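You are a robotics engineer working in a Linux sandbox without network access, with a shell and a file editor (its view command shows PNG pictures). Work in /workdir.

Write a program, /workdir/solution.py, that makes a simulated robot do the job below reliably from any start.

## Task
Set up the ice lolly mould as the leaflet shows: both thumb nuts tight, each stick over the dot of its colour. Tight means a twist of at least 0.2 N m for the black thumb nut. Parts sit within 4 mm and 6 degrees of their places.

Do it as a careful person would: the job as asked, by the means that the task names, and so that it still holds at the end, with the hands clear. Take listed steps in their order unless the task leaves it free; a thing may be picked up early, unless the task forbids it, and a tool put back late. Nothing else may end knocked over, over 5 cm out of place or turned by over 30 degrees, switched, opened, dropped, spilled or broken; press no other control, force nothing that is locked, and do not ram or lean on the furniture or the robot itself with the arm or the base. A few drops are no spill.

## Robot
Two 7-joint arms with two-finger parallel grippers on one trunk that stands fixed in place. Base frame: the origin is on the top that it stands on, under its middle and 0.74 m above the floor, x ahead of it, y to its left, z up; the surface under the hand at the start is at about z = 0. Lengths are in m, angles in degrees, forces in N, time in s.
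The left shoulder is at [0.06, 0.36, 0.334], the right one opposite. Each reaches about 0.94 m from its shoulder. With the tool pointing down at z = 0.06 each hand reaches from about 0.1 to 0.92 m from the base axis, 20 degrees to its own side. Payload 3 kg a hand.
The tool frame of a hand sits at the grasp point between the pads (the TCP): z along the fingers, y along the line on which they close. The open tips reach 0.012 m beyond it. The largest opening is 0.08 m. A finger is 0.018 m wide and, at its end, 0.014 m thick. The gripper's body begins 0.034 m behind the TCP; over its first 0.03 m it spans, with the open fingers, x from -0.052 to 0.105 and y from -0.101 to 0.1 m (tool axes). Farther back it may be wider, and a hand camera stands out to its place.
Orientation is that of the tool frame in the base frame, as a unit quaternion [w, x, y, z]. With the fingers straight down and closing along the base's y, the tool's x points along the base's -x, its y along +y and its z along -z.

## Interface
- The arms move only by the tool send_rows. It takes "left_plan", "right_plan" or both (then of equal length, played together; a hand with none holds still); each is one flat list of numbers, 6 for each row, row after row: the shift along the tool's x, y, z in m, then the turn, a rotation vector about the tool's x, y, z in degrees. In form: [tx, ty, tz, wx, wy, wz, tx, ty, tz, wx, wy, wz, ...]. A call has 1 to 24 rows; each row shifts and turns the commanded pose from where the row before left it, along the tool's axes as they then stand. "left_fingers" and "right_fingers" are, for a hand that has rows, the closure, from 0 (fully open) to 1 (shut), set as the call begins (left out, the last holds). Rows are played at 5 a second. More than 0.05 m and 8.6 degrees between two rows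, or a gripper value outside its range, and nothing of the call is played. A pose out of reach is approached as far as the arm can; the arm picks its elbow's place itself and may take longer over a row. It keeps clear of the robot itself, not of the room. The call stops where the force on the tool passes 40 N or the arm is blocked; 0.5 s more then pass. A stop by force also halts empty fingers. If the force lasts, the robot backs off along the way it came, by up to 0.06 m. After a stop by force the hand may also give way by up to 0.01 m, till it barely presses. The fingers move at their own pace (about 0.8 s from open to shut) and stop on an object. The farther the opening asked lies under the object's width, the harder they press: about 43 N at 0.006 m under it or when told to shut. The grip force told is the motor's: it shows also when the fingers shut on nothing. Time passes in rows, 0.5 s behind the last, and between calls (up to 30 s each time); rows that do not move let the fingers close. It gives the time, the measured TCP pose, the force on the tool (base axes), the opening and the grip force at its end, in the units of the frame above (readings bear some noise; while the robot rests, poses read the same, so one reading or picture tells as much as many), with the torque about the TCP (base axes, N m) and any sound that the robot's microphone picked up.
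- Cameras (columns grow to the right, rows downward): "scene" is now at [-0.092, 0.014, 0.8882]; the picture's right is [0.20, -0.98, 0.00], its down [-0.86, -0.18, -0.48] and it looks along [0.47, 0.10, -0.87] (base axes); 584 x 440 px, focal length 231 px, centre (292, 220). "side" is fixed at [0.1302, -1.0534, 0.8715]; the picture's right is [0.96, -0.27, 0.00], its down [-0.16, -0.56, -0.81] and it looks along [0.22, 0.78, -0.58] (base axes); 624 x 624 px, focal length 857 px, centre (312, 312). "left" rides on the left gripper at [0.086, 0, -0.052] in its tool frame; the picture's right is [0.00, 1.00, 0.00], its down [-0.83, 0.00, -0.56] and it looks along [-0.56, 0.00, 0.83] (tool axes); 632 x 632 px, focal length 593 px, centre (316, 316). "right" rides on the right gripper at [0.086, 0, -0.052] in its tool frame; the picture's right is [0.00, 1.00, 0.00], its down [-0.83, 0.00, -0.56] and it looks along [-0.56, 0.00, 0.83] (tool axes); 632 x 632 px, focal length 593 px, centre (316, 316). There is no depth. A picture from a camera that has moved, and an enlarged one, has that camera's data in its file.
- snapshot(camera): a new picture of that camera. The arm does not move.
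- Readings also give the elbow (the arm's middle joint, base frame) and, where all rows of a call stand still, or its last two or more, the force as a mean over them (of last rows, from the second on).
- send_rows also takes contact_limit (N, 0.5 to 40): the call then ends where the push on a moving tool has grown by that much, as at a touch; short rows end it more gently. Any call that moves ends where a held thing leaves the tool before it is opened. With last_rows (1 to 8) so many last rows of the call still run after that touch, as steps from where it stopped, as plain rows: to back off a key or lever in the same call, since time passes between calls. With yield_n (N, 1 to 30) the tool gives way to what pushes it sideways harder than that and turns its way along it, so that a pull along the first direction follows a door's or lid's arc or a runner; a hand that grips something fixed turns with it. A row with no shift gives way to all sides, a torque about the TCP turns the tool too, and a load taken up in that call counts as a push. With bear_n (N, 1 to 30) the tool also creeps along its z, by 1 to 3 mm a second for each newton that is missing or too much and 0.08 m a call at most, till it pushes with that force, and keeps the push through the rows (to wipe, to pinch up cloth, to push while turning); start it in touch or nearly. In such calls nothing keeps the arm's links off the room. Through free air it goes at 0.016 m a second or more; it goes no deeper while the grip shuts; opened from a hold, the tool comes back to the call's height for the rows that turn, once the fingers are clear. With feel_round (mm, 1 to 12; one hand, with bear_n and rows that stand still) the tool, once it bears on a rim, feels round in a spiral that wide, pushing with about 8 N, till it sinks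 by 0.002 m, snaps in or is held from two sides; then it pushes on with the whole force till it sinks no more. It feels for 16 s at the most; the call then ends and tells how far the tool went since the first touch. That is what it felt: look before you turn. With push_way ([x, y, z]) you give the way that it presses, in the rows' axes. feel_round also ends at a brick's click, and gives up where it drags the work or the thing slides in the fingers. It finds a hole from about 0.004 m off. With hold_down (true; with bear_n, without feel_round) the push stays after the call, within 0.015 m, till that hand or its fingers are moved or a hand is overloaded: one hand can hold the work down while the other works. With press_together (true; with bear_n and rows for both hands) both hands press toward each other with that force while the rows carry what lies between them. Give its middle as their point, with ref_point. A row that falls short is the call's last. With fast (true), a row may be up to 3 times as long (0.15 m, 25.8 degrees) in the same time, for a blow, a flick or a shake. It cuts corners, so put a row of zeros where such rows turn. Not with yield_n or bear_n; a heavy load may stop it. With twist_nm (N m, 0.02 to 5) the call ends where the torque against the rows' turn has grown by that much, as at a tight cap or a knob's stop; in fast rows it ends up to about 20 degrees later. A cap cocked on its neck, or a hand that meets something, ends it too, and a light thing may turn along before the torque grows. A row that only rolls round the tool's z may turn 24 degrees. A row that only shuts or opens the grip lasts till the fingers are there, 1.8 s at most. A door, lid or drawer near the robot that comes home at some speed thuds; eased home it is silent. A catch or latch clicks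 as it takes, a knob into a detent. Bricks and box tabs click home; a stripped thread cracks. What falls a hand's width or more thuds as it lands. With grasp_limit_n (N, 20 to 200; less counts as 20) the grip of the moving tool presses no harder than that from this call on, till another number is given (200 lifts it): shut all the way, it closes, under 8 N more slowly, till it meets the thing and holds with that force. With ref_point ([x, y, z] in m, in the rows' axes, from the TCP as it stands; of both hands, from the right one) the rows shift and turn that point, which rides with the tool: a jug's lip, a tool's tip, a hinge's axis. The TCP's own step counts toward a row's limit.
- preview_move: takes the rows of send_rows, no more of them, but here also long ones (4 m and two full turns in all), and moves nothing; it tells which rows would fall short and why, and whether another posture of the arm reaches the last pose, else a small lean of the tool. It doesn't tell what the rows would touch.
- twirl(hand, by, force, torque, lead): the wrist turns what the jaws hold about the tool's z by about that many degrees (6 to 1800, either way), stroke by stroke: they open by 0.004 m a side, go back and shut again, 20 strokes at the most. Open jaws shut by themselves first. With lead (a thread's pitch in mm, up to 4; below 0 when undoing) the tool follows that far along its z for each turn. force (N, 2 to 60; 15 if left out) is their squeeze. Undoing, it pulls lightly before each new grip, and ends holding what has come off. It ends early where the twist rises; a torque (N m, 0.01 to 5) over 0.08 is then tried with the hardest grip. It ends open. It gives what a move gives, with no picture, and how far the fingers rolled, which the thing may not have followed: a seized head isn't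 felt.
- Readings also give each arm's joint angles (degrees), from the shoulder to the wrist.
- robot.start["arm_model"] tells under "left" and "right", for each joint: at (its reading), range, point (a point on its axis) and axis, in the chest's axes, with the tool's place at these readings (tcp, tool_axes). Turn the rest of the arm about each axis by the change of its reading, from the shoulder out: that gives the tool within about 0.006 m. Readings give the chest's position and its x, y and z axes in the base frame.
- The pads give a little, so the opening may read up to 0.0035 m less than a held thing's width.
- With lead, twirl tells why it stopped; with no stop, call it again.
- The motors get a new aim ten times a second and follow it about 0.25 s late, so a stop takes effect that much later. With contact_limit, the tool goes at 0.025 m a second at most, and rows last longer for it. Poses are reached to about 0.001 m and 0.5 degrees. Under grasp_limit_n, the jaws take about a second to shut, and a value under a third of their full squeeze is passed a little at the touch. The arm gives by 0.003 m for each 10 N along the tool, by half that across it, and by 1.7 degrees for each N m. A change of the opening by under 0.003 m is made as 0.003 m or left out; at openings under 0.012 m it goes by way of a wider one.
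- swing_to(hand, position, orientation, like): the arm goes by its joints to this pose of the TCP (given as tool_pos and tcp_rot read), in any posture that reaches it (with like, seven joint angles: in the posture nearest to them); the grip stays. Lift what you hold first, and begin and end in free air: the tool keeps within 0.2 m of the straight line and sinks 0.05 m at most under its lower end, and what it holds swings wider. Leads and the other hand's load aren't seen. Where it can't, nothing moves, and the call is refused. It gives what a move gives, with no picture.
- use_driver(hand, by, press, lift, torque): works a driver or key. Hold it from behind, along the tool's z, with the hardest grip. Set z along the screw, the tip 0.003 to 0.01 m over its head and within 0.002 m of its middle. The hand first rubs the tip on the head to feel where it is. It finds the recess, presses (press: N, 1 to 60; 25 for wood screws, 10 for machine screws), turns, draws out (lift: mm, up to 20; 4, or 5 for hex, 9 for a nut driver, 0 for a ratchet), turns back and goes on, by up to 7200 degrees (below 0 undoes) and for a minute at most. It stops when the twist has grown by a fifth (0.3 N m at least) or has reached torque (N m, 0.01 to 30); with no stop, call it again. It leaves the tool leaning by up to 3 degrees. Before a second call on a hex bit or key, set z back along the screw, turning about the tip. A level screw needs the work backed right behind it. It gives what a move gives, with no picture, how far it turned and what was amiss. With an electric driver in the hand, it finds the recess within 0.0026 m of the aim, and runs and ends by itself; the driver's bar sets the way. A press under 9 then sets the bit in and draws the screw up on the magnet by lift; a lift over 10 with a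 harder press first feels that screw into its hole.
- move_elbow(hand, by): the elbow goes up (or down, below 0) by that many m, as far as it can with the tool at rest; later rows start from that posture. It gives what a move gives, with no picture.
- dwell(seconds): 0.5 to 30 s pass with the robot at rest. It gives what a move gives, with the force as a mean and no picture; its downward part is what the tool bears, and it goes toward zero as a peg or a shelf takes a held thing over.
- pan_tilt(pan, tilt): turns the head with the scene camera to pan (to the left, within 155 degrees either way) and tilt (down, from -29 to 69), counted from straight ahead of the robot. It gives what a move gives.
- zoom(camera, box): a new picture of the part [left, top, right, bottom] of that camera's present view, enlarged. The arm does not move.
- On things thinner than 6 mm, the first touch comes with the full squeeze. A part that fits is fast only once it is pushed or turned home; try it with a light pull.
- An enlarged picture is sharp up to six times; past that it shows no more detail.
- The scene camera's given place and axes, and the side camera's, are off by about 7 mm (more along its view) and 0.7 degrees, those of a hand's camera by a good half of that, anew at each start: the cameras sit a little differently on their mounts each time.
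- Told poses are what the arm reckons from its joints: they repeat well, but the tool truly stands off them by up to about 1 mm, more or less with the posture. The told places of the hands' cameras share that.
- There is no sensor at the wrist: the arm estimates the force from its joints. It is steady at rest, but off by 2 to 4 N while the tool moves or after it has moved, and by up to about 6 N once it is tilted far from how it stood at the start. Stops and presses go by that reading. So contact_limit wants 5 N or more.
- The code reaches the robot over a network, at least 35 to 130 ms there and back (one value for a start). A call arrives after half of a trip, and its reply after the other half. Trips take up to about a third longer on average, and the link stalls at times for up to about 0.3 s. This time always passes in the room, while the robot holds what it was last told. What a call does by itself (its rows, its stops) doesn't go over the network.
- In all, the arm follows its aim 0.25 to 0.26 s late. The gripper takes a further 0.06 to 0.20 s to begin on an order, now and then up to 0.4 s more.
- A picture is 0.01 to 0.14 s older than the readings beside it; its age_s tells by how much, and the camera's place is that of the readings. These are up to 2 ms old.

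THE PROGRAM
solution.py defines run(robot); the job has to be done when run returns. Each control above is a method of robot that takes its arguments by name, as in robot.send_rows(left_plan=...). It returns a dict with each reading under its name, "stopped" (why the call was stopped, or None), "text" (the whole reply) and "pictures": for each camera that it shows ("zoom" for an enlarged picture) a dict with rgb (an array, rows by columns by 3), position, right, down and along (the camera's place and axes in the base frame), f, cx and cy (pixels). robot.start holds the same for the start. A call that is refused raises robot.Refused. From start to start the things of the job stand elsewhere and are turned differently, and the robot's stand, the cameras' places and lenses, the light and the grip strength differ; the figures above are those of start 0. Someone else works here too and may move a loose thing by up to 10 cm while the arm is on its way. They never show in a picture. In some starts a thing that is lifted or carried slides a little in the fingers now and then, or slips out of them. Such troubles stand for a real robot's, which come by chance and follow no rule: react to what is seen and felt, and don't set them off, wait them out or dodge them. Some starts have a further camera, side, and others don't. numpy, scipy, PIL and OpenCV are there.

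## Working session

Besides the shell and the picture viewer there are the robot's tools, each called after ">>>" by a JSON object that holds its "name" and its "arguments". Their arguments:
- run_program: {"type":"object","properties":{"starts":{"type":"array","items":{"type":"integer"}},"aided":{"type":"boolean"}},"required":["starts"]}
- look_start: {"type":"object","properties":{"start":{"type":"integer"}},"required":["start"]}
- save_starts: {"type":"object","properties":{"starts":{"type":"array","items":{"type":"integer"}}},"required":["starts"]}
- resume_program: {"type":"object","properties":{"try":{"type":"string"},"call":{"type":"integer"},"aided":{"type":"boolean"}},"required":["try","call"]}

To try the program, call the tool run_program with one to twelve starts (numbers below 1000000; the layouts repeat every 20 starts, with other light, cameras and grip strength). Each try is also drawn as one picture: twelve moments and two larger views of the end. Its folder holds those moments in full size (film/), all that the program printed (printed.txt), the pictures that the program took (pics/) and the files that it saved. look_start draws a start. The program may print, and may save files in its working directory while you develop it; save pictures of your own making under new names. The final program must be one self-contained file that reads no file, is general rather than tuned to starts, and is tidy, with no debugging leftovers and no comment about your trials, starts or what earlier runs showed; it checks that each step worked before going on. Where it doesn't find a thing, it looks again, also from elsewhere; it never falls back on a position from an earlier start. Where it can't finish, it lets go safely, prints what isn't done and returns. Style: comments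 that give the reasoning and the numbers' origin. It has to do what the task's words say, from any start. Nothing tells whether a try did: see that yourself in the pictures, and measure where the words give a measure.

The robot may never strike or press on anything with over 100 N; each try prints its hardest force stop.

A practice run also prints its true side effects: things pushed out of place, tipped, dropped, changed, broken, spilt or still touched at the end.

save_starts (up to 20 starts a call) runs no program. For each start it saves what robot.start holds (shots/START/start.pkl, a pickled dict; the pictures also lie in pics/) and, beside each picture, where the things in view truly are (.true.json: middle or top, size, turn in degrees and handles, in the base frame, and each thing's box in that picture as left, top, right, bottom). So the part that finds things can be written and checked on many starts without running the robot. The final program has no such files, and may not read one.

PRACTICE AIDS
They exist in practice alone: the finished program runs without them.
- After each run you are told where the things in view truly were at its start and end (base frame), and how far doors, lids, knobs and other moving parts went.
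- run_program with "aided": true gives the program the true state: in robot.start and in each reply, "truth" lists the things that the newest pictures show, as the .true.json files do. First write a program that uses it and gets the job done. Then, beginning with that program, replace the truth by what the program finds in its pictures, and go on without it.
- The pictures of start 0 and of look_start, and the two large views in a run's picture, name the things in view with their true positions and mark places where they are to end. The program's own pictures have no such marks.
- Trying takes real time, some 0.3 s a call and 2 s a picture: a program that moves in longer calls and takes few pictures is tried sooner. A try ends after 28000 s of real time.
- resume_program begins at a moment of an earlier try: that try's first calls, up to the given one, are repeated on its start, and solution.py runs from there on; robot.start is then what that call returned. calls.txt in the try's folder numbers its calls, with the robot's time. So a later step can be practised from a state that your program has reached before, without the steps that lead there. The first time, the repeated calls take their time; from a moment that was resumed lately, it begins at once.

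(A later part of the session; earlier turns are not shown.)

```bash
cd /workdir && wc -l src/*.py && cat build.sh && cat dev.py
```

```text
  207 src/p1_parts.py
  270 src/p2_vision.py
  224 src/p3_arm.py
  172 src/p4_plan.py
  274 src/p5_find.py
  245 src/p6_handle.py
  178 src/p7_job.py
 1570 total
#!/bin/bash
# main.py keeps the #DEV lines; final.py has none
cd /workdir; cat src/p*.py > main.py; python3 -m py_compile main.py; grep -v '#DEV' main.py > final.py; python3 -m py_compile final.py
"""dev harness: logging proxy round the robot"""
import pickle,time,numpy as np,builtins
_L=None
def log(*a):
    if _L: print(*a,file=_L,flush=True)
def fmt(T): return '(%.1f %.1f %.1f y%.1f t%.1f)'%(*(T[:3,3]*1000),np.degrees(np.arctan2(T[1,0],T[0,0])),np.degrees(np.arccos(np.clip(T[2,2],-1,1))))
class Proxy:
    def __init__(s,robot):
        s._r=robot; s.start=robot.start; s.Refused=robot.Refused; s._n=0; s._L=open('log.txt','w'); s._last=dict(robot.start); s._t=time.time()
        global _L; _L=s._L
        s._last.pop('pictures',None); s.truth=robot.start.get('truth'); s.tag=''
        pickle.dump(s._last,open('start.pkl','wb'))
    def log(s,*a): print(*a,file=s._L,flush=True)
    def __getattr__(s,name):
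        f=getattr(s._r,name)
        def g(**kw):
            try: r=f(**kw)
            except s.Refused as e:
                s.log('   REFUSED',name,e,{k:np.round(v,3).tolist() for k,v in kw.items() if k in('position','like')}); raise
            s._n+=1
            if r.get('truth'): s.truth=r['truth']
            if name in('snapshot','zoom'):
                pickle.dump(dict(pictures=r['pictures'],truth=r.get('truth'),read=s._last,hand=kw['camera']),open(f'snap{s._n:04d}_{s.tag}.pkl','wb'))
                s.log(f'  #{s._n} {name} {kw}')
            elif name=='preview_move':
                if 'short' in r['text']: s.log(f'  #{s._n} preview',r['text'])
            else:
                s._last={k:v for k,v in r.items() if k not in('pictures','truth')}
                h=kw.get('hand') or ('left' if 'left_plan' in kw else 'right')
                ex=[l for l in r['text'].split('\n') if not l.startswith(('left_','right_','left joints','right joints','chest','head','time','stops so'))]
                k={a.split('_',1)[-1] if 'fing' in a else a:(round(b,3) if isinstance(b,float) else b) for a,b in kw.items() if not isinstance(b,list) and a!='hand'}
                s.log(f"  #{s._n} {r['time']} ({time.time()-s._t:.0f}) {name} {h[0]} {k or ''} p{r[h+'_tool_pos']} F{r[h+'_force']} g{r[h+'_finger_gap']}/{r[h+'_finger_force']} q{[round(a) for a in r[h+'_joint angles']]}",*(['!!']+ex if ex else []))
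            return r
        return g
def save(b):
    r=b.robot
    if not hasattr(r,'_n'): return
    pickle.dump(dict(things=[(t.shape.name,t.pose,t.seat) for t in b.things],mounts=[a.mount for a in b.arms],aims=[a.aim for a in b.arms],dots=b.dots,ends=b.ends),open(f'state{r._n:04d}.pkl','wb'))
def restore(b,f):
    import main as m
    s=pickle.load(open(f,'rb')); S={x.name:x for x in [m.FRAME,m.TRAY,m.HOLDER,m.LEAFLET,*m.COUNTS]}; b.things=[]
    for n,p,seat in s['things']:
        t=m.Thing(S[n],p); t.seat=seat; b.things.append(t)
    b.frame=b.all(m.FRAME)[0]; b.dots,b.ends=s['dots'],s['ends']
    for a,x,y in zip(b.arms,s['mounts'],s['aims']): a.mount,a.aim=x,y
```

```bash
cd /workdir && cat src/p0*.py src/p1*.py src/p2*.py 2>/dev/null
```

```text
"""Set up the ice lolly mould: cups, guide bar, thumb nuts, then the sticks.

There is no depth picture, so every thing is located by fitting the edges of its
known shape to the pictures.  The fits are under a millimetre wide, less than the
error of the arm and of the cameras' mounts; a part is therefore measured in the
hand, in the same picture as the place where it goes, before it is lowered.
Lengths are in m, angles in degrees, poses are 4 x 4 matrices in the base frame.
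"""
import itertools

import cv2
import numpy as np
from numpy.linalg import inv, norm
from scipy.optimize import linear_sum_assignment
from scipy.spatial.transform import Rotation
from dev import log, fmt, save  #DEV


# ---------------------------------------------------------------- geometry

def turn(axis, degrees):
    """Rotation matrices about axis 0, 1 or 2, one for each angle given."""
    a = np.radians(np.asarray(degrees, float))
    i, j = (axis + 1) % 3, (axis + 2) % 3
    R = np.zeros(a.shape + (3, 3))
    R[..., axis, axis] = 1
    R[..., i, i] = R[..., j, j] = np.cos(a)
    R[..., j, i], R[..., i, j] = np.sin(a), -np.sin(a)
    return R


def rigid(R, p):
    T = np.eye(4)
    T[:3, :3], T[:3, 3] = R, p
    return T


def pose(x=0.0, y=0.0, z=0.0, yaw=0.0, pitch=0.0, roll=0.0):
    return rigid(turn(2, yaw) @ turn(1, pitch) @ turn(0, roll), (x, y, z))


def nudge(six):
    """The pose for a shift and a rotation vector."""
    return rigid(Rotation.from_rotvec(six[3:], degrees=True).as_matrix(), six[:3])


def rotvec(T):
    return Rotation.from_matrix(T[:3, :3]).as_rotvec(degrees=True)


def raised(T, dz):
    return pose(z=dz) @ T


def apply(T, points):
    return np.asarray(points) @ T[:3, :3].T + T[:3, 3]


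def apart(A, B):
    """Distance and angle between two poses."""
    return norm(A[:3, 3] - B[:3, 3]), norm(rotvec(inv(A) @ B))


def near(A, B, distance, angle):
    d, a = apart(A, B)
    return d <= distance and a <= angle


def tilt(T):
    return np.degrees(np.arccos(np.clip(T[2, 2], -1, 1)))


def heading(T):
    return np.degrees(np.arctan2(T[1, 0], T[0, 0]))


def level(T, z):
    """The same pose set upright at a height."""
    return pose(T[0, 3], T[1, 3], z, heading(T))


def grid(*axes):
    return np.stack(np.meshgrid(*axes, indexing="ij"), -1).reshape(-1, len(axes))


def unit(v):
    return v / (norm(v, axis=-1, keepdims=True) + 1e-12)


def ring(hx, hy, corner, z, x=0.0, y=0.0):
    """A level rectangle with round corners, anticlockwise; hx and hy are half sizes."""
    points = []
    for quarter, (sx, sy) in enumerate([(1, 1), (-1, 1), (-1, -1), (1, -1)]):
        for a in np.radians(90 * quarter + np.linspace(0, 90, 6)):
            points.append((x + sx * (hx - corner) + corner * np.cos(a),
                           y + sy * (hy - corner) + corner * np.sin(a), z))
    return np.array(points)


def prism(hx, hy, corner, bottom, top, x=0.0, y=0.0, bevel=0.0):
    """The corners of an upright convex solid."""
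    levels = [(0, bottom + bevel), (0, top - bevel)]
    if bevel:
        levels += [(bevel, bottom), (bevel, top)]
    return np.vstack([ring(hx - less, hy - less, max(corner - less, 0), z, x, y)
                      for less, z in levels])


def along(loop, spacing):
    """Evenly spaced points on a closed polygon, and its direction at each."""
    steps = np.roll(loop, -1, 0) - loop
    ends = np.cumsum(norm(steps, axis=1))
    count = max(12, int(ends[-1] / spacing))
    at = (np.arange(count) + 0.5) / count * ends[-1]
    side = np.searchsorted(ends, at)
    way = unit(steps[side])
    return loop[side] + steps[side] - way * (ends[side] - at)[:, None], way


def skin(solid, spacing):
    """Points all over the box around a solid, for the checks of clearance."""
    low, high = solid.min(0), solid.max(0)
    p = grid(*(np.linspace(a, b, int(np.ceil((b - a) / spacing)) + 1) for a, b in zip(low, high)))
    return p[(np.isclose(p, low) | np.isclose(p, high)).any(1)]


# ---------------------------------------------------------------- the things
# All sizes are those of the product, measured in calibrated close pictures.

class Shape:
    """A kind of thing.

    key: the picture channel (see View.key) in which it stands out.
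    solids: convex pieces; with outlined, their silhouette counts as an edge.
    rims: further edges, on faces that look up.  Seen from above, a rim has the
    high side of the key on its left, so holes run clockwise.
    """

    def __init__(self, name, key, solids, rims=(), outlined=True, spacing=0.008):
        self.name, self.key, self.solids = name, key, solids
        self.rims, self.outlined = rims, outlined
        self.corners = np.vstack(solids)
        self.skin = np.vstack([skin(solid, spacing) for solid in solids])
        self.depth = -self.corners[:, 2].min()      # from the origin down to its foot


class Thing:
    def __init__(self, shape, where):
        self.shape, self.pose = shape, where
        self.seat = None        # index of its pocket, stud or slot, once it is there

    def solids(self):
        return [apply(self.pose, solid) for solid in self.shape.solids]


PLACES = 0.036 * (np.arange(6) - 2.5)       # pockets, slots and dots along the frame
STUDS = (-0.126, 0.126)
DECK_Z, RIM_Z, BAR_Z, STUD_Z = 0.075, 0.091, 0.099, 0.111      # tops, over the table
DOT_Y, DOT_Z = 0.040, 0.060
BOARD_Z = 0.020                             # thickness of the tray and the cup holder
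COLOURS = ("pink", "yellow", "green")       # in the leaflet's order, steps 5 to 7

# Origin on the table under its middle, x along its length.
FRAME = Shape(
    "frame", "any",
    [prism(0.14, 0.04, 0, 0, DECK_Z)]
    + [prism(0.009, 0.009, 0.009, DECK_Z, RIM_Z, x) for x in STUDS]
    + [prism(0.004, 0.004, 0.004, RIM_Z, STUD_Z, x) for x in STUDS]
    + [prism(0.016, 0.06, 0, 0, 0.005, x) for x in (-0.124, 0.124)],
    [ring(0.1399, 0.0399, 0, DECK_Z)]
    + [ring(0.0124, 0.0233, 0.004, DECK_Z, x)[::-1] for x in PLACES],
    outlined=False, spacing=0.01)

# The parts have their origin in the middle of their top.
CUP_SOLIDS = [prism(0.0115, 0.0225, 0.008, -0.013, 0),
              prism(0.0145, 0.0255, 0.009, -0.016, -0.013),
              np.vstack([ring(0.0115, 0.0225, 0.008, -0.016), ring(0.008, 0.018, 0.006, -0.082)])]
CUP_MOUTH = ring(0.0106, 0.0219, 0.007, 0)
CUP = Shape("cup", "dark", CUP_SOLIDS, [CUP_MOUTH], outlined=False)
BAR = Shape(
    "guide bar", "blue", [prism(0.14, 0.015, 0.004, -0.008, 0)],
    [ring(0.002, 0.0056, 0, 0, x)[::-1] for x in PLACES]
    + [ring(0.0045, 0.0045, 0.0045, 0, x)[::-1] for x in STUDS])
NUT = Shape("thumb nut", "dark", [prism(0.0134, 0.0134, 0.0134, -0.0104, 0),
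                                  prism(0.007, 0.007, 0.007, -0.015, -0.0104)])
HANDLE = 0.041              # from a stick's top to the underside of its collar
STICKS = {colour: Shape(colour + " stick", colour,
                        [prism(0.00295, 0.00645, 0.0026, -0.040, 0, bevel=0.0012),
                         prism(0.00533, 0.0118, 0.0012, -HANDLE, -0.038, bevel=0.0006),
                         prism(0.0012, 0.00475, 0.0005, -0.102, -0.040)])
          for colour in COLOURS}

COUNTS = {CUP: 6, BAR: 1, NUT: 2, **{stick: 2 for stick in STICKS.values()}}

TRAY = Shape("tray", "any", [prism(0.135, 0.15, 0.012, -BOARD_Z, 0)],
             [ring(0.135, 0.15, 0.012, 0)], outlined=False, spacing=0.012)
TRAY_SLOTS = list(itertools.product((-0.095, -0.035, 0.025), (0.02, 0.10)))
HOLDER = Shape("cup holder", "blue", [prism(0.135, 0.15, 0.012, -BOARD_Z, 0)], spacing=0.012)

# A board that leans back, as a stair of thin slabs; origin under its front edge.
LEAFLET = Shape(
    "leaflet", "any",
    [np.array([(x, y, z) for y in (-0.21, 0.21) for z in (0.265 * t, 0.265 * (t + 0.1))
               for x in (z * 0.193 / 0.265, 0.2)]) for t in np.arange(10) / 10],
    outlined=False, spacing=0.03)


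# ---------------------------------------------------------------- seeing

# Each key is high on its own colour and about zero or less on grey and on the others.
KEYS = {"dark": lambda r, g, b: -(r + g + b) / 3,
        "pink": lambda r, g, b: r - g,
        "yellow": lambda r, g, b: np.minimum(r, g) - b,
        "green": lambda r, g, b: g - np.maximum(r, b),
        "blue": lambda r, g, b: b - r}
# The share of a pixel's brightness that the key reaches on that colour, taken half
# way between the part itself and the beige table under a colour cast.
PURITY = {"pink": 0.38, "yellow": 0.33, "green": 0.2, "blue": 0.25}
# A step of the key (of 255) that is surely an edge and not grain.  Bare steel on
# the table ("any": all three colours, either way round) is the faintest.
STEP = {"any": 8, "dark": 20, "pink": 15, "yellow": 15, "green": 10, "blue": 10}


def pick(image, uv):
    """Bilinear samples of an image at a 2-d array of pixel positions."""
    uv = uv.astype(np.float32)
    values = cv2.remap(image, uv[..., 0], uv[..., 1], cv2.INTER_LINEAR,
                       borderMode=cv2.BORDER_REPLICATE)
    return values.reshape(uv.shape[:2] + (-1,))


def within(uv, polygon, margin=0.0):
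    """Which pixels lie in an anticlockwise convex polygon grown by the margin."""
    way = unit(np.roll(polygon, -1, 0) - polygon)
    inward = way[:, ::-1] * (1, -1)
    return (uv @ inward.T - (polygon * inward).sum(1) >= -margin).all(-1)


class View:
    """A picture, with the camera's pose; for a hand camera also the hand's state."""

    def __init__(self, picture, arm=None):
        self.rgb = cv2.GaussianBlur(np.asarray(picture["rgb"], np.float32), (0, 0), 0.7)
        self.f = picture["f"]
        self.centre = np.array([picture["cx"], picture["cy"]]) - 0.5     # to array indices
        self.size = np.array(self.rgb.shape[1::-1])
        axes = np.stack([picture["right"], picture["down"], picture["along"]], 1)
        self.told = rigid(Rotation.from_matrix(axes).as_matrix(), picture["position"])
        self.arm, self.keys, self.fingers = arm, {"any": self.rgb}, []
        self.held, self.load = None, []
        if arm:
            # The picture's axes have a digit more than the tool's quaternion.
            self.tool = rigid((self.told @ inv(MOUNT))[:3, :3], arm.tool[:3, 3])
            self.fingers = [apply(self.tool, solid) for solid in finger_solids(arm.gap)]
            if arm.held:
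                arm.held.pose = self.tool @ inv(arm.grasp)
                self.held, self.load = arm.held.shape, arm.held.solids()

    @property
    def camera(self):
        return self.tool @ self.arm.mount if self.arm else self.told

    def key(self, name):
        if name not in self.keys:
            self.keys[name] = KEYS[name](*cv2.split(self.rgb))
        return self.keys[name]

    def project(self, points):
        c = apply(inv(self.camera), points)
        return self.centre + self.f * c[..., :2] / np.maximum(c[..., 2:], 0.005)

    def shows(self, uv):
        return ((uv > 3) & (uv < self.size - 4)).all(-1)

    def hull(self, points):
        """Indices of the points on the silhouette, anticlockwise as seen."""
        rays = apply(inv(self.camera), points)
        ahead = unit(unit(rays).mean(0))       # a plane that has them all in front
        right = unit(np.cross((0, 1, 0), ahead))
        flat = rays @ np.stack([right, np.cross(ahead, right)], 1) / (rays @ ahead)[:, None]
        return cv2.convexHull(flat.astype(np.float32), clockwise=True, returnPoints=False)[:, 0]

    def covered(self, points, solids, margin):
        """Which points are in line with one of the solids, grown by margin pixels."""
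        eye = self.camera[:3, 3]
        rays = unit(points - eye)
        hit = np.zeros(points.shape[:-1], bool)
        for solid in solids:
            cone = solid[self.hull(solid)] - eye
            walls = unit(np.cross(np.roll(cone, -1, 0), cone))
            hit |= (rays @ walls.T > -margin / self.f).all(-1)
        return hit

    def colours(self, points):
        """The colours at those of the points that the picture shows."""
        uv = self.project(points)
        seen = self.shows(uv) & ~self.covered(points, self.fingers, 3)
        return pick(self.rgb, uv[None])[0][seen]

    def share(self, points, colour):
        """The share of all the points that are seen to have this colour."""
        rgb = self.colours(points)
        return np.sum(KEYS[colour](*rgb.T) > PURITY[colour] * (rgb.max(1) + 10)) / len(points)

    def edges(self, shape, where, blockers=(), floor=-1):
        """Points (in the thing's own frame) and directions of the edges on show."""
        eye = apply(inv(where), self.camera[:3, 3])
        spacing = 5 * norm(eye) / self.f        # about five pixels
        found = [along(rim, spacing) for rim in shape.rims if eye[2] > rim[0, 2]]
        solids = [apply(where, solid) for solid in shape.solids] if shape.outlined else []
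        for i, solid in enumerate(solids):
            points, ways = along(shape.solids[i][self.hull(solid)], spacing)
            free = ~self.covered(apply(where, points), solids[:i] + solids[i + 1:], 2)
            found.append((points[free], ways[free]))
        if not found:
            return np.zeros((2, 0, 3))
        points, ways = map(np.vstack, zip(*found))
        world = apply(where, points)
        blockers = [*self.fingers, *blockers, *(self.load if shape is not self.held else [])]
        seen = self.shows(self.project(world)) & ~self.covered(world, blockers, 4)
        seen &= world[:, 2] > floor
        return points[seen], ways[seen]

    def normals(self, where, points, ways):
        """Pixel positions of edge points, and the directions to their high side."""
        uv = self.project(apply(where, points))
        way = unit(self.project(apply(where, points + 1e-4 * ways)) - uv)
        return uv, way[:, ::-1] * (1, -1)

    def steps(self, key, uv, normals, reach):
        """The key's step over two pixels, at each half pixel across each edge."""
        at = np.arange(-reach - 1.5, reach + 1.6, 0.5)
        profile = pick(self.key(key), uv[:, None] + normals[:, None] * at[:, None])
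        step = profile[:, 4:] - profile[:, :-4]
        return at[2:-2], norm(step, axis=2) if key == "any" else step[..., 0]

    def snap(self, key, uv, normals, reach):
        """How far across each edge the picture has it, and whether it has one."""
        at, step = self.steps(key, uv, normals, reach)
        before, here, after = step[:, :-2], step[:, 1:-1], step[:, 2:]
        peaks = (here >= before) & (here > after) & (here > STEP[key])
        # Nearness counts for more than strength: highlights run beside many edges.
        merit = peaks * np.sqrt(np.abs(here)) * np.exp(-(at[1:-1] / reach) ** 2)
        best = np.arange(len(uv)), merit.argmax(1)
        a, b, c = before[best], here[best], after[best]
        return at[1:-1][best[1]] + 0.25 * (a - c) / np.minimum(a - 2 * b + c, -1e-3), peaks[best]

    def slide(self, key, uv, normals, reach):
        """The shift of all the edges together that lays most of them on edges."""
        at, step = self.steps(key, uv, normals, 1.5 * reach)
        strength = np.tanh(step / (2 * STEP[key])).clip(0).astype(np.float32)
        strength = cv2.blur(cv2.dilate(strength, np.ones((1, 5))), (5, 1))
        span = np.linspace(-reach, reach, 2 * int(min(reach, 20)) + 1)
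        shifts = grid(span, span)
        index = np.rint((shifts @ normals.T - at[0]) * 2).astype(int)
        merit = strength[np.arange(len(uv)), index].mean(1)
        return shifts[np.argmax(merit - 0.05 * norm(shifts, axis=1) / reach)]


def settle(shape, views, place, slack, reach, blockers=(), floor=-1):
    """Find the numbers for which place(numbers) lays the shape's edges on the pictures'.

    slack is how far each number may be expected to stray from zero, reach how many
    pixels the edges may be off.  Also returns the share of the edges that were found.
    """
    slack = np.asarray(slack, float)
    x = np.zeros(len(slack))
    for stage, span in enumerate((8, 6, 4, 3, 2, 2)):
        where, marks, wanted = place(x * slack), [], 0
        if stage in (0, 2):
            edges = [view.edges(shape, where, blockers, floor) for view in views]
        for view, (points, ways) in zip(views, edges):
            if len(points) < 8:
                continue
            uv, normals = view.normals(where, points, ways)
            if stage == 0:
                uv = uv + view.slide(shape.key, uv, normals, reach)
            across, seen = view.snap(shape.key, uv, normals, span)
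            marks.append((view, points[seen], normals[seen], ((uv * normals).sum(1) + across)[seen]))
            wanted += len(points)
        if sum(len(mark[1]) for mark in marks) < 8:
            return place(0 * slack), 0.0

        def misses(x):
            where = place(x * slack)
            return np.concatenate([(view.project(apply(where, points)) * normals).sum(1) - aim
                                   for view, points, normals, aim in marks])

        for _ in range(3):
            miss = misses(x)
            J = np.stack([(misses(x + 1e-3 * e) - miss) / 1e-3 for e in np.eye(len(x))], 1)
            # Stray edges are weighted down.  Neighbouring points err alike, so a
            # picture counts as 100 readings of one pixel's error at the most.
            weight = min(1, 100 * len(marks) / len(miss)) / (1 + (3 * miss / span) ** 2)
            x -= np.linalg.solve(J.T * weight @ J + np.eye(len(x)), J.T * weight @ miss + x)
    return place(x * slack), np.sum(np.abs(misses(x)) < 1.5) / wanted


def fit(shape, guess, views, slack, reach=15, blockers=(), floor=-1):
    """The pose near the guess that fits the views; slack is along the thing's own axes."""
    return settle(shape, views, lambda six: guess @ nudge(six), slack, reach, blockers, floor)


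def scan(view, shape, rest, yaws, count, blockers=(), around=None):
    """Search a picture for a thing that rests in the pose rest, shifted and turned.

    The picture is redrawn as a map at the thing's height, where its edges keep
    their size.  around: (x, y, half width) of the part to search, else the bench.
    Returns up to count poses, the likeliest first.
    """
    loops = [apply(rest, rim) for rim in shape.rims if rest[2, 2] > 0.5]
    hulls = [apply(rest, solid) for solid in shape.solids if shape.outlined]
    hulls = [h[cv2.convexHull(h[:, :2].astype(np.float32), returnPoints=False)[:, 0]] for h in hulls]
    extent = norm(np.vstack(loops + hulls)[:, :2], axis=1).max()
    cell = 0.001 if extent < 0.12 else 0.002
    marks = [along(loop, 3 * cell) for loop in loops]
    for i, hull in enumerate(hulls):
        points, ways = along(hull, 4 * cell)
        free = np.ones(len(points), bool)
        for other in hulls[:i] + hulls[i + 1:]:
            free &= ~within(points[:, :2], other[::-1, :2])
        marks.append((points[free], ways[free]))
    points, ways = map(np.vstack, zip(*marks))
    height = points[:, 2].mean()

    low, high = np.array(BENCH)
    eye = view.camera[:3, 3]
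    corners = (np.array([(0, 0), (0, 1), (1, 0), (1, 1)]) * view.size - view.centre) / view.f
    rays = np.c_[corners, np.ones(4)] @ view.camera[:3, :3].T
    if (rays[:, 2] < 0).all():
        foot = eye[:2] + rays[:, :2] * (height - eye[2]) / rays[:, 2:]
        low, high = np.maximum(low, foot.min(0)), np.minimum(high, foot.max(0))
    if around is not None:
        low = np.maximum(low, np.array(around[:2]) - around[2])
        high = np.minimum(high, np.array(around[:2]) + around[2])
    nx, ny = ((high - low) / cell).astype(int)
    if min(nx, ny) < 1:
        return []
    pad = int(extent / cell) + 2
    gx, gy = np.meshgrid(np.arange(-pad, nx + pad), np.arange(-pad, ny + pad), indexing="ij")
    uv = view.project(np.stack([low[0] + cell * gx, low[1] + cell * gy, height + 0 * gx], -1))
    valid = np.zeros(view.size[::-1], np.float32)
    valid[3:-3, 3:-3] = 1
    for solid in [*view.fingers, *blockers]:
        if apply(inv(view.camera), solid)[:, 2].min() > 0.01:
            cv2.fillConvexPoly(valid, view.project(solid[view.hull(solid)]).astype(np.int32), 0)
    valid = pick(valid, uv)[..., 0] > 0.99

    # One map of edge strength for each of 16 directions.  An edge that runs the
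    # wrong way counts against a match, so that print and clutter score nothing.
    slopes = np.stack(np.gradient(pick(view.key(shape.key), uv), axis=(0, 1)), -1)
    steepest = norm(slopes, axis=-1).argmax(-1)[..., None, None]
    slope = np.take_along_axis(slopes, steepest, 2)[:, :, 0]
    strength, facing = np.tanh(1.5 * norm(slope, axis=-1) / STEP[shape.key]) * valid, unit(slope)
    maps = []
    for a in np.arange(16) * np.pi / 8:
        c = facing @ np.float32([np.cos(a), np.sin(a)])
        c = np.abs(c) if shape.key == "any" else c.clip(0)
        maps.append(cv2.blur(cv2.dilate(strength * (1.3 * c ** 4 - 0.3), np.ones((2, 2))), (2, 2),
                             anchor=(0, 0)))
    best, best_yaw = np.zeros((2, nx, ny), np.float32)
    for yaw in yaws:
        cells = np.rint(points @ turn(2, yaw)[:2].T / cell).astype(int) + pad
        inward = np.degrees(np.arctan2(ways[:, 1], ways[:, 0])) + 90 + yaw
        total = np.zeros((nx, ny), np.float32)
        for (i, j), k in zip(cells, np.rint(inward / 22.5).astype(int) % 16):
            total += maps[k][i:i + nx, j:j + ny]
        best_yaw[total > best] = yaw
        best = np.maximum(best, total)
    found = []
    while len(found) < count and best.max() > 0.25 * len(points):
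        i, j = np.unravel_index(best.argmax(), best.shape)
        found.append(pose(low[0] + cell * i, low[1] + cell * j, 0, best_yaw[i, j]) @ rest)
        cv2.circle(best, (int(j), int(i)), int(0.018 / cell), 0, -1)
    return found
```

```bash
cd /workdir && cat src/p3*.py src/p4*.py
```

```text
# ---------------------------------------------------------------- the arms

BENCH = ((-0.05, -0.9), (0.70, 0.9))    # from the arms' feet to the trunking on the wall
DOWN = pose(pitch=180)                  # the tool with its fingers straight down
# The hand camera as drawn: 0.0864 m out, 0.052 m back, leaning in by 34.2 degrees.
LEAN = 34.22
MOUNT = pose(0.0864, 0, -0.052, pitch=-LEAN) @ pose(yaw=90)
# Shoulder to elbow to wrist to TCP with all joints at zero, from arm_model's points.
UPPER_ARM, FOREARM = np.array([0.0825, 0, 0.316]), np.array([-0.0825, 0, 0.384])
WRIST = np.array([-0.088, 0, 0.207])
OPEN = 0.08


class Trouble(Exception):
    """A step did not work out; it may be tried again after a new look."""


def finger_solids(gap):
    """The fingers as the hand camera sees them, in the tool's frame."""
    return [np.array([(x, side * (gap / 2 + y), z) for x in (-0.0105, 0.0105)
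                      for y, z in ((0, 0.013), (0.016, 0.013), (0, -0.034), (0.034, -0.034))])
            for side in (-1, 1)]


def hand_boxes(gap):
    """Low and high corners of boxes around the hand, in the tool's frame."""
    g = gap / 2
    return np.array([
        ((-0.009, g, -0.010), (0.009, g + 0.015, 0.012)),           # finger tips
        ((-0.009, -g - 0.015, -0.010), (0.009, -g, 0.012)),
        ((-0.011, g, -0.034), (0.011, g + 0.026, -0.010)),          # finger roots
        ((-0.011, -g - 0.026, -0.034), (0.011, -g, -0.010)),
        ((-0.023, -0.102, -0.070), (0.023, 0.102, -0.034)),         # palm
        ((-0.032, -0.102, -0.100), (0.032, 0.102, -0.070)),
        ((-0.052, -0.025, -0.125), (0.118, 0.025, -0.042)),         # camera and its clamp
        ((-0.047, -0.095, -0.160), (0.047, 0.095, -0.100))])        # last link


def balls(a, b, radius):
    """Balls (x, y, z, radius) that fill a rod from a to b."""
    count = int(norm(np.subtract(b, a)) / 0.03) + 2
    return np.c_[np.linspace(a, b, count), np.full(count, radius)]


# The head's mast leans back from a bracket on a round foot between the arms.
MAST = np.vstack([balls((0, 0, 0.11), (-0.16, 0, 0.85), 0.025),
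                  balls((-0.08, 0, 0.08), (0.04, 0, 0.08), 0.036),
                  balls((0, 0, 0.01), (0, 0, 0.04), 0.055)])


class Arm:
    def __init__(self, robot, readings, side):
        self.robot, self.readings, self.side = robot, readings, side
        model = robot.start["arm_model"][side]
        self.shoulder = np.add(robot.start["chest position"], model["point"][0])
        self.low, self.high = np.array(model["range"], float).T
        self.out = 1 if side == "left" else -1
        # The left arm is the right one's mirror image: its rolling joints count backwards.
        self.signs = np.where(np.arange(7) % 2, 1, -self.out)
        self.mount = MOUNT
        self.barred = []            # poses that the robot would not or could not reach
        self.aim = self.tool        # the commanded pose, from which rows count
        self.held = self.grasp = self.width = None      # grasp: the tool in held's frame
        # Out to its own side and high, where it hides nothing and hinders nothing.
        self.rest = self.signs * (60 * self.out, -20, 0, 125, 0, 75, 0)

    def read(self, name):
        return np.array(self.readings[f"{self.side}_{name}"], float)

    @property
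    def tool(self):
        return rigid(Rotation.from_quat(np.roll(self.read("tcp_rot"), -1)).as_matrix(),
                     self.read("tool_pos"))

    @property
    def joints(self):
        return self.read("joint angles")

    @property
    def gap(self):
        return float(self.read("finger_gap"))

    def forward(self, joints):
        """The tool's pose at these joint angles, and balls that fill the moving links."""
        q = joints * self.signs
        R = turn(2, q[0]) @ turn(1, q[1]) @ turn(2, q[2])
        elbow = self.shoulder + R @ UPPER_ARM
        R = R @ turn(1, q[3])
        wrist, elbow_axis = elbow + R @ FOREARM, R[:, 1]
        R = R @ turn(2, q[4]) @ turn(1, q[5])
        tool = rigid(R @ turn(2, q[6]), wrist + R @ WRIST)
        return tool, np.vstack([balls(elbow - 0.05 * elbow_axis, elbow + 0.05 * elbow_axis, 0.065),
                                balls(elbow, wrist, 0.07),
                                balls(wrist - 0.055 * R[:, 1], wrist + 0.055 * R[:, 1], 0.055),
                                balls(*apply(tool, [(0, 0, -0.17), (0, 0, -0.25)]), 0.05)])

    def postures(self, tool):
        """All joint angles that reach a pose, in closed form for each angle of joint 7."""
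        q7 = np.arange(self.low[6], self.high[6], 1.5) * self.signs[6]
        R6 = tool[:3, :3] @ turn(2, -q7)
        span = tool[:3, 3] - R6 @ WRIST - self.shoulder
        with np.errstate(invalid="ignore"):
            # The span from shoulder to wrist sets the elbow by the law of cosines.
            bend = np.arccos(((span ** 2).sum(1) - UPPER_ARM @ UPPER_ARM - FOREARM @ FOREARM)
                             / (2 * norm(UPPER_ARM) * norm(FOREARM)))
            q4 = np.degrees(bend + np.arctan2(*UPPER_ARM[::2]) - np.arctan2(*FOREARM[::2]))
            # Joints 5 and 6 turn that span as the hand sees it into the forearm's.
            u = turn(1, -q4) @ UPPER_ARM + FOREARM
            v = np.einsum("nji,nj->ni", R6, span)
            first = np.arcsin(-v[:, 1] / u[:, 0])
            found = []
            for q5 in (first, np.pi - first):
                q6 = np.arctan2(u[:, 0] * np.cos(q5), u[:, 2]) - np.arctan2(v[:, 0], v[:, 2])
                q5, q6 = np.degrees([q5, q6])
                R = R6 @ turn(1, -q6) @ turn(2, -q5) @ turn(1, -q4)
                q1, q2, q3 = np.degrees([np.arctan2(R[:, 1, 2], R[:, 0, 2]), np.arccos(R[:, 2, 2]),
                                         np.arctan2(R[:, 2, 1], -R[:, 2, 0])])
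                found += [np.stack([q1, q2, q3, q4, q5, q6, q7], 1),
                          np.stack([q1 + 180, -q2, q3 + 180, q4, q5, q6, q7], 1)]
            q = np.vstack(found) * self.signs
            q[:, :6] = (q[:, :6] + 180) % 360 - 180
        return q[np.isfinite(q).all(1)]

    def strain(self, q):
        """How awkward postures are: near a joint's end, stretched, or twisted."""
        room = np.minimum(q - self.low, self.high - q)
        room[..., 3] = np.minimum(room[..., 3], q[..., 3] - 30)     # straight at 27 degrees
        room[..., 5] = np.minimum(room[..., 5], q[..., 5] + 5)      # wrist singular at 0
        cost = (((16 - room).clip(0) / 8) ** 2).sum(-1)
        cost += (q[..., 2] / 70) ** 2 + (q[..., 4] / 110) ** 2 + ((100 - q[..., 3]).clip(0) / 40) ** 2
        return np.where(room.min(-1) > 5, cost, np.inf)

    def column(self):
        """Balls that fill the arm's foot and shoulder."""
        return balls(self.shoulder * (1, 1, 0), self.shoulder, 0.075)

    def body(self, joints):
        """Balls that fill the whole arm in a posture."""
        q = joints * self.signs
        R = turn(2, q[0]) @ turn(1, q[1])
        tool, links = self.forward(joints)
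        return np.vstack([self.column(), links,
                          balls(self.shoulder - 0.08 * R[:, 1], self.shoulder + 0.08 * R[:, 1], 0.07),
                          balls(self.shoulder, self.shoulder + R @ turn(2, q[2]) @ UPPER_ARM, 0.07),
                          balls(*apply(tool, [(0, 0, -0.07), (0, 0, -0.1)]), 0.11)])

    def call(self, control, **arguments):
        """Send a control and keep its readings.  Notices a part that has gone."""
        try:
            reply = getattr(self.robot, control)(**arguments)
        except self.robot.Refused as refusal:
            raise Trouble(f"{control} was refused: {refusal}") from None
        self.readings.update(reply)
        if self.held and (self.gap < 0.3 * self.width or "left the tool" in (reply["stopped"] or "")):
            name, self.held, self.aim = self.held.shape.name, None, self.tool
            raise Trouble(f"the {name} slipped out of the fingers")
        return reply

    def rows(self, start, end, count):
        """Equal rows along the straight line between two poses."""
        step = rotvec(inv(start) @ end) / count
        shift = (end[:3, 3] - start[:3, 3]) / count
        R, spin = start[:3, :3], Rotation.from_rotvec(step, degrees=True).as_matrix()
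        rows = []
        for _ in range(count):
            rows += [*map(float, shift @ R), *map(float, step)]
            R = R @ spin
        return rows

    def can_go(self, *poses):
        """Whether the robot itself finds these straight moves in reach."""
        path = [self.aim, *poses]
        rows = sum((self.rows(a, b, 4) for a, b in zip(path, poses)), [])
        return "fall short" not in self.robot.preview_move(**{f"{self.side}_plan": rows})["text"]

    def line(self, goal, speed=0.15, touch=None):
        """Go straight to a pose.  With touch (N), stop at a contact and return False."""
        distance, angle = apart(self.aim, goal)
        left = int(max(1, np.ceil(distance / (0.2 * speed)), np.ceil(angle / 7)))   # 0.2 s a row
        limit = {"contact_limit": touch} if touch else {}
        while left:
            start, count = self.aim, min(left, 24)
            rows = self.rows(start, goal, left)[:6 * count]
            reply = self.call("send_rows", **{f"{self.side}_plan": rows}, **limit)
            for row in np.reshape(rows, (-1, 6)):
                self.aim = self.aim @ nudge(row)
            left -= count
            if touch and reply["stopped"] and "as much as was asked" in reply["stopped"]:
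                # The commanded pose stays on the line, as far along as the tool got.
                way = goal[:3, 3] - start[:3, 3]
                done = np.clip((self.tool - start)[:3, 3] @ way / (way @ way + 1e-12), 0, 1)
                self.aim = start @ nudge(done * np.array(self.rows(start, goal, 1)))
                return False
            if reply["stopped"] or not near(self.tool, self.aim, 0.008, 3):
                self.aim = self.tool
                self.barred.append(goal)
                raise Trouble(f"the {self.side} arm fell short: {reply['stopped']}")
        return True

    def swing(self, joints):
        """Go by the joints to a posture."""
        goal = self.forward(joints)[0]
        quaternion = np.roll(Rotation.from_matrix(goal[:3, :3]).as_quat(), 1)
        self.barred.append(goal)
        reply = self.call("swing_to", hand=self.side, position=goal[:3, 3].tolist(),
                          orientation=quaternion.tolist(), like=[*map(float, joints)])
        self.aim = goal
        if reply["stopped"] or not near(self.tool, goal, 0.008, 3):
            self.aim = self.tool
            raise Trouble(f"the {self.side} arm fell short: {reply['stopped']}")
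        self.barred.pop()

    def fingers(self, gap, force=200):
        """Drive the fingers to an opening; 200 N stands for no limit."""
        self.call("send_rows", grasp_limit_n=force,
                  **{f"{self.side}_plan": [0.0] * 6,
                     f"{self.side}_fingers": float(np.clip(1 - gap / OPEN, 0, 1))})

    def look(self):
        # A picture is older than its readings, so let the arm come to rest first.
        self.call("send_rows", **{f"{self.side}_plan": [0.0] * 6})
        return View(self.robot.snapshot(camera=self.side)["pictures"][self.side], self)


# ---------------------------------------------------------------- planning moves

CORNERS = grid((0, 1), (0, 1), (0, 1))


def outside(boxes, points):
    """Each point's distance from the nearest of the boxes."""
    p = points[:, None]
    return norm(np.maximum(boxes[:, 0] - p, p - boxes[:, 1]).clip(0), axis=2).min(1)


def load_room(shape, where, clutter):
    """The least distance of the box around a part from the clutter."""
    box = np.array([[shape.corners.min(0), shape.corners.max(0)]])
    return outside(box, apply(inv(where), clutter)).min(initial=1)


class Bench:
    """What stands where, and how the arms get about without touching it."""

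    def __init__(self, robot):
        self.robot = robot
        readings = dict(robot.start)
        self.arms = [Arm(robot, readings, side) for side in ("left", "right")]
        self.things = []
        # What of the robot stands still while one arm works.  The controller wants
        # about 0.01 m between its own links.
        self.still = {arm: np.vstack([MAST, self.other(arm).body(self.other(arm).rest)])
                      + (0, 0, 0, 0.01) for arm in self.arms}

    def other(self, arm):
        return self.arms[arm is self.arms[0]]

    def all(self, *shapes):
        return [thing for thing in self.things if thing.shape in shapes]

    def clutter(self, but=()):
        """Points on everything that the hand must not touch."""
        but = [*but, *(arm.held for arm in self.arms)]
        return np.vstack([np.zeros((0, 3))] + [apply(thing.pose, thing.shape.skin)
                                               for thing in self.things if thing not in but])

    def hand_room(self, tool, gap, clutter):
        """The hand's least distance from things, table and wall, counted up to 0.03 m."""
        boxes = hand_boxes(gap)
        corners = apply(tool, np.where(CORNERS[:, None], boxes[:, 0], boxes[:, 1]).reshape(-1, 3))
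        close = ((clutter > corners.min(0) - 0.03) & (clutter < corners.max(0) + 0.03)).all(1)
        return min(outside(boxes, apply(inv(tool), clutter[close])).min(initial=0.03),
                   corners[:, 2].min(), BENCH[1][0] - corners[:, 0].max())

    def own_room(self, arm, tool, gap):
        """The hand's least distance from the rest of the robot."""
        spots = np.vstack([self.still[arm], arm.column() + (0, 0, 0, 0.01)])
        return (outside(hand_boxes(gap), apply(inv(tool), spots[:, :3])) - spots[:, 3]).min()

    def link_room(self, arm, joints, clutter):
        """The least distance of the arm's links from all of these."""
        links = arm.forward(joints)[1]
        high = clutter[clutter[:, 2] > links[:, 2].min() - 0.12]
        spots = np.vstack([self.still[arm], np.c_[high, np.zeros(len(high))]])
        gaps = norm(links[:, None, :3] - spots[:, :3], axis=2) - links[:, 3:] - spots[:, 3]
        return min(gaps.min(), (links[:, 2] - links[:, 3]).min(),
                   BENCH[1][0] - (links[:, 0] + links[:, 3]).max())

    def reach(self, arm, poses, gap, clutter):
        """The cost of going straight through these poses, and the posture to begin in."""
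        if any(near(tool, barred, 0.01, 5) for barred in arm.barred for tool in poses):
            return np.inf, None
        chain, cost = [], None
        for tool in poses:
            q = arm.postures(tool)
            strain = arm.strain(q)
            q, strain = q[strain < 8], strain[strain < 8]
            if not len(q):
                return np.inf, None
            if chain:       # the arm takes the nearest posture; a jump means there is none
                jumps = np.abs(chain[-1][:, None] - q).max(2)
                q, strain = q[jumps.argmin(1)], strain[jumps.argmin(1)]
                strain = np.maximum(cost, strain + ((jumps.min(1) - 25).clip(0) / 10) ** 2)
            chain.append(q)
            cost = strain
        best = np.inf, None
        own = min(self.own_room(arm, tool, gap) for tool in poses)
        if own < 0 or any(self.hand_room(tool, gap, clutter) < 0.0004 for tool in poses[::-1]):
            return best
        cost = cost + (max(0, 0.04 - own) / 0.02) ** 2
        for i in np.argsort(cost)[::2]:
            if cost[i] > min(best[0] - 0.1, 8):
                break
            links = min(self.link_room(arm, q[i], clutter) for q in (chain[0], chain[-1]))
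            total = cost[i] + (max(0, 0.04 - links) / 0.02) ** 2
            if links > 0.005 and total < best[0]:
                best = total, chain[0][i]
        return best

    def room_at(self, arm, joints, clutter):
        """The least distance of arm, hand and load from anything, in one posture."""
        tool = arm.forward(joints)[0]
        return min(self.hand_room(tool, arm.gap, clutter), self.own_room(arm, tool, arm.gap),
                   self.link_room(arm, joints, clutter),
                   load_room(arm.held.shape, tool @ inv(arm.grasp), clutter) if arm.held else 1)

    def route(self, arm, goal):
        """Postures to swing through, so that the way to the goal is clear."""
        clutter, start = self.clutter(), arm.joints

        def clear(a, b, margin):
            ends = [arm.forward(q)[0][:3, 3] for q in (a, b)]
            for t in np.array([8, 4, 12, 2, 14, 6, 10, 1, 15, 3, 13, 5, 11, 7, 9]) / 16:
                q = a + t * (b - a)
                tcp = arm.forward(q)[0][:3, 3]
                # swing_to's own bounds are 0.2 m off the line and 0.05 m down.
                if (norm(tcp - (1 - t) * ends[0] - t * ends[1]) > 0.16
                        or tcp[2] < min(ends[0][2], ends[1][2]) - 0.04
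                        or self.room_at(arm, q, clutter) < margin):
                    return False
            return True

        # Leaning the shoulder back lifts the hand and bending the elbow draws it in.
        # The arm's turn, its stretch and the hand's roll may each be done early or late.
        vias = []
        for (lift, bend), (turned, stretched), rolled, twist in itertools.product(
                ((0, 0), (15, 0), (20, 20), (15, -15), (30, 0), (0, -25), (40, 25), (30, -20)),
                ((0.5, 0.5), (0.5, 0.2), (0.5, 0.8), (0.25, 0.25), (0.75, 0.75), (0, 0), (1, 1)),
                (0.5, 1, 0), (1, 0)):
            via = start + np.array([turned, stretched] * 3 + [rolled]) * (goal - start)
            via = via * (1, 1, twist, 1, twist, 1, 1) + (0, -lift, 0, bend, 0, lift - bend, 0)
            if np.isfinite(arm.strain(via)):
                vias.append(via)
        most = min(0.028, *(self.room_at(arm, q, clutter) for q in (start, goal)))
        for margin in (most - 0.003, min(most - 0.003, 0.008)):
            if clear(start, goal, margin):
                return [goal]
            firsts, lasts = [], []
            for via in vias:
                first, last = clear(start, via, margin), clear(via, goal, margin)
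                if first and last:
                    return [via, goal]
                firsts, lasts = firsts + [via] * first, lasts + [via] * last
            for first, last in itertools.product(firsts[::4], lasts[::4]):
                if clear(first, last, margin):
                    return [first, last, goal]
        arm.barred.append(arm.forward(goal)[0])
        raise Trouble(f"the {arm.side} arm has no clear way")

    def travel(self, arm, joints):
        """Swing to a posture, after the other arm has made room."""
        idle = self.other(arm)
        if np.abs(idle.joints - idle.rest)[[0, 1, 3]].max() > 15 and joints is not arm.rest:
            self.travel(idle, idle.rest)
        for posture in self.route(arm, joints):
            arm.swing(posture)

    def go(self, arm, tool):
        """Swing the tool to a pose in free air; False if it is out of reach."""
        joints = self.reach(arm, [tool], arm.gap, self.clutter())[1]
        if joints is not None:
            self.travel(arm, joints)
        return joints is not None

    def draw_back(self, arm):
        """Straight up and away from the wall, which a swing's arc could meet."""
        x, y, z = arm.aim[:3, 3]
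        arm.line(pose(min(0, 0.48 - x), 0, max(0, 0.36 - z)) @ arm.aim, speed=0.2)


def facing(point, yaw, pitch, distance):
    """The tool pose whose camera looks at a point from that far."""
    R = (pose(yaw=yaw) @ DOWN @ pose(pitch=pitch))[:3, :3]
    return rigid(R, point - R @ apply(MOUNT, (0, 0, distance)))
```

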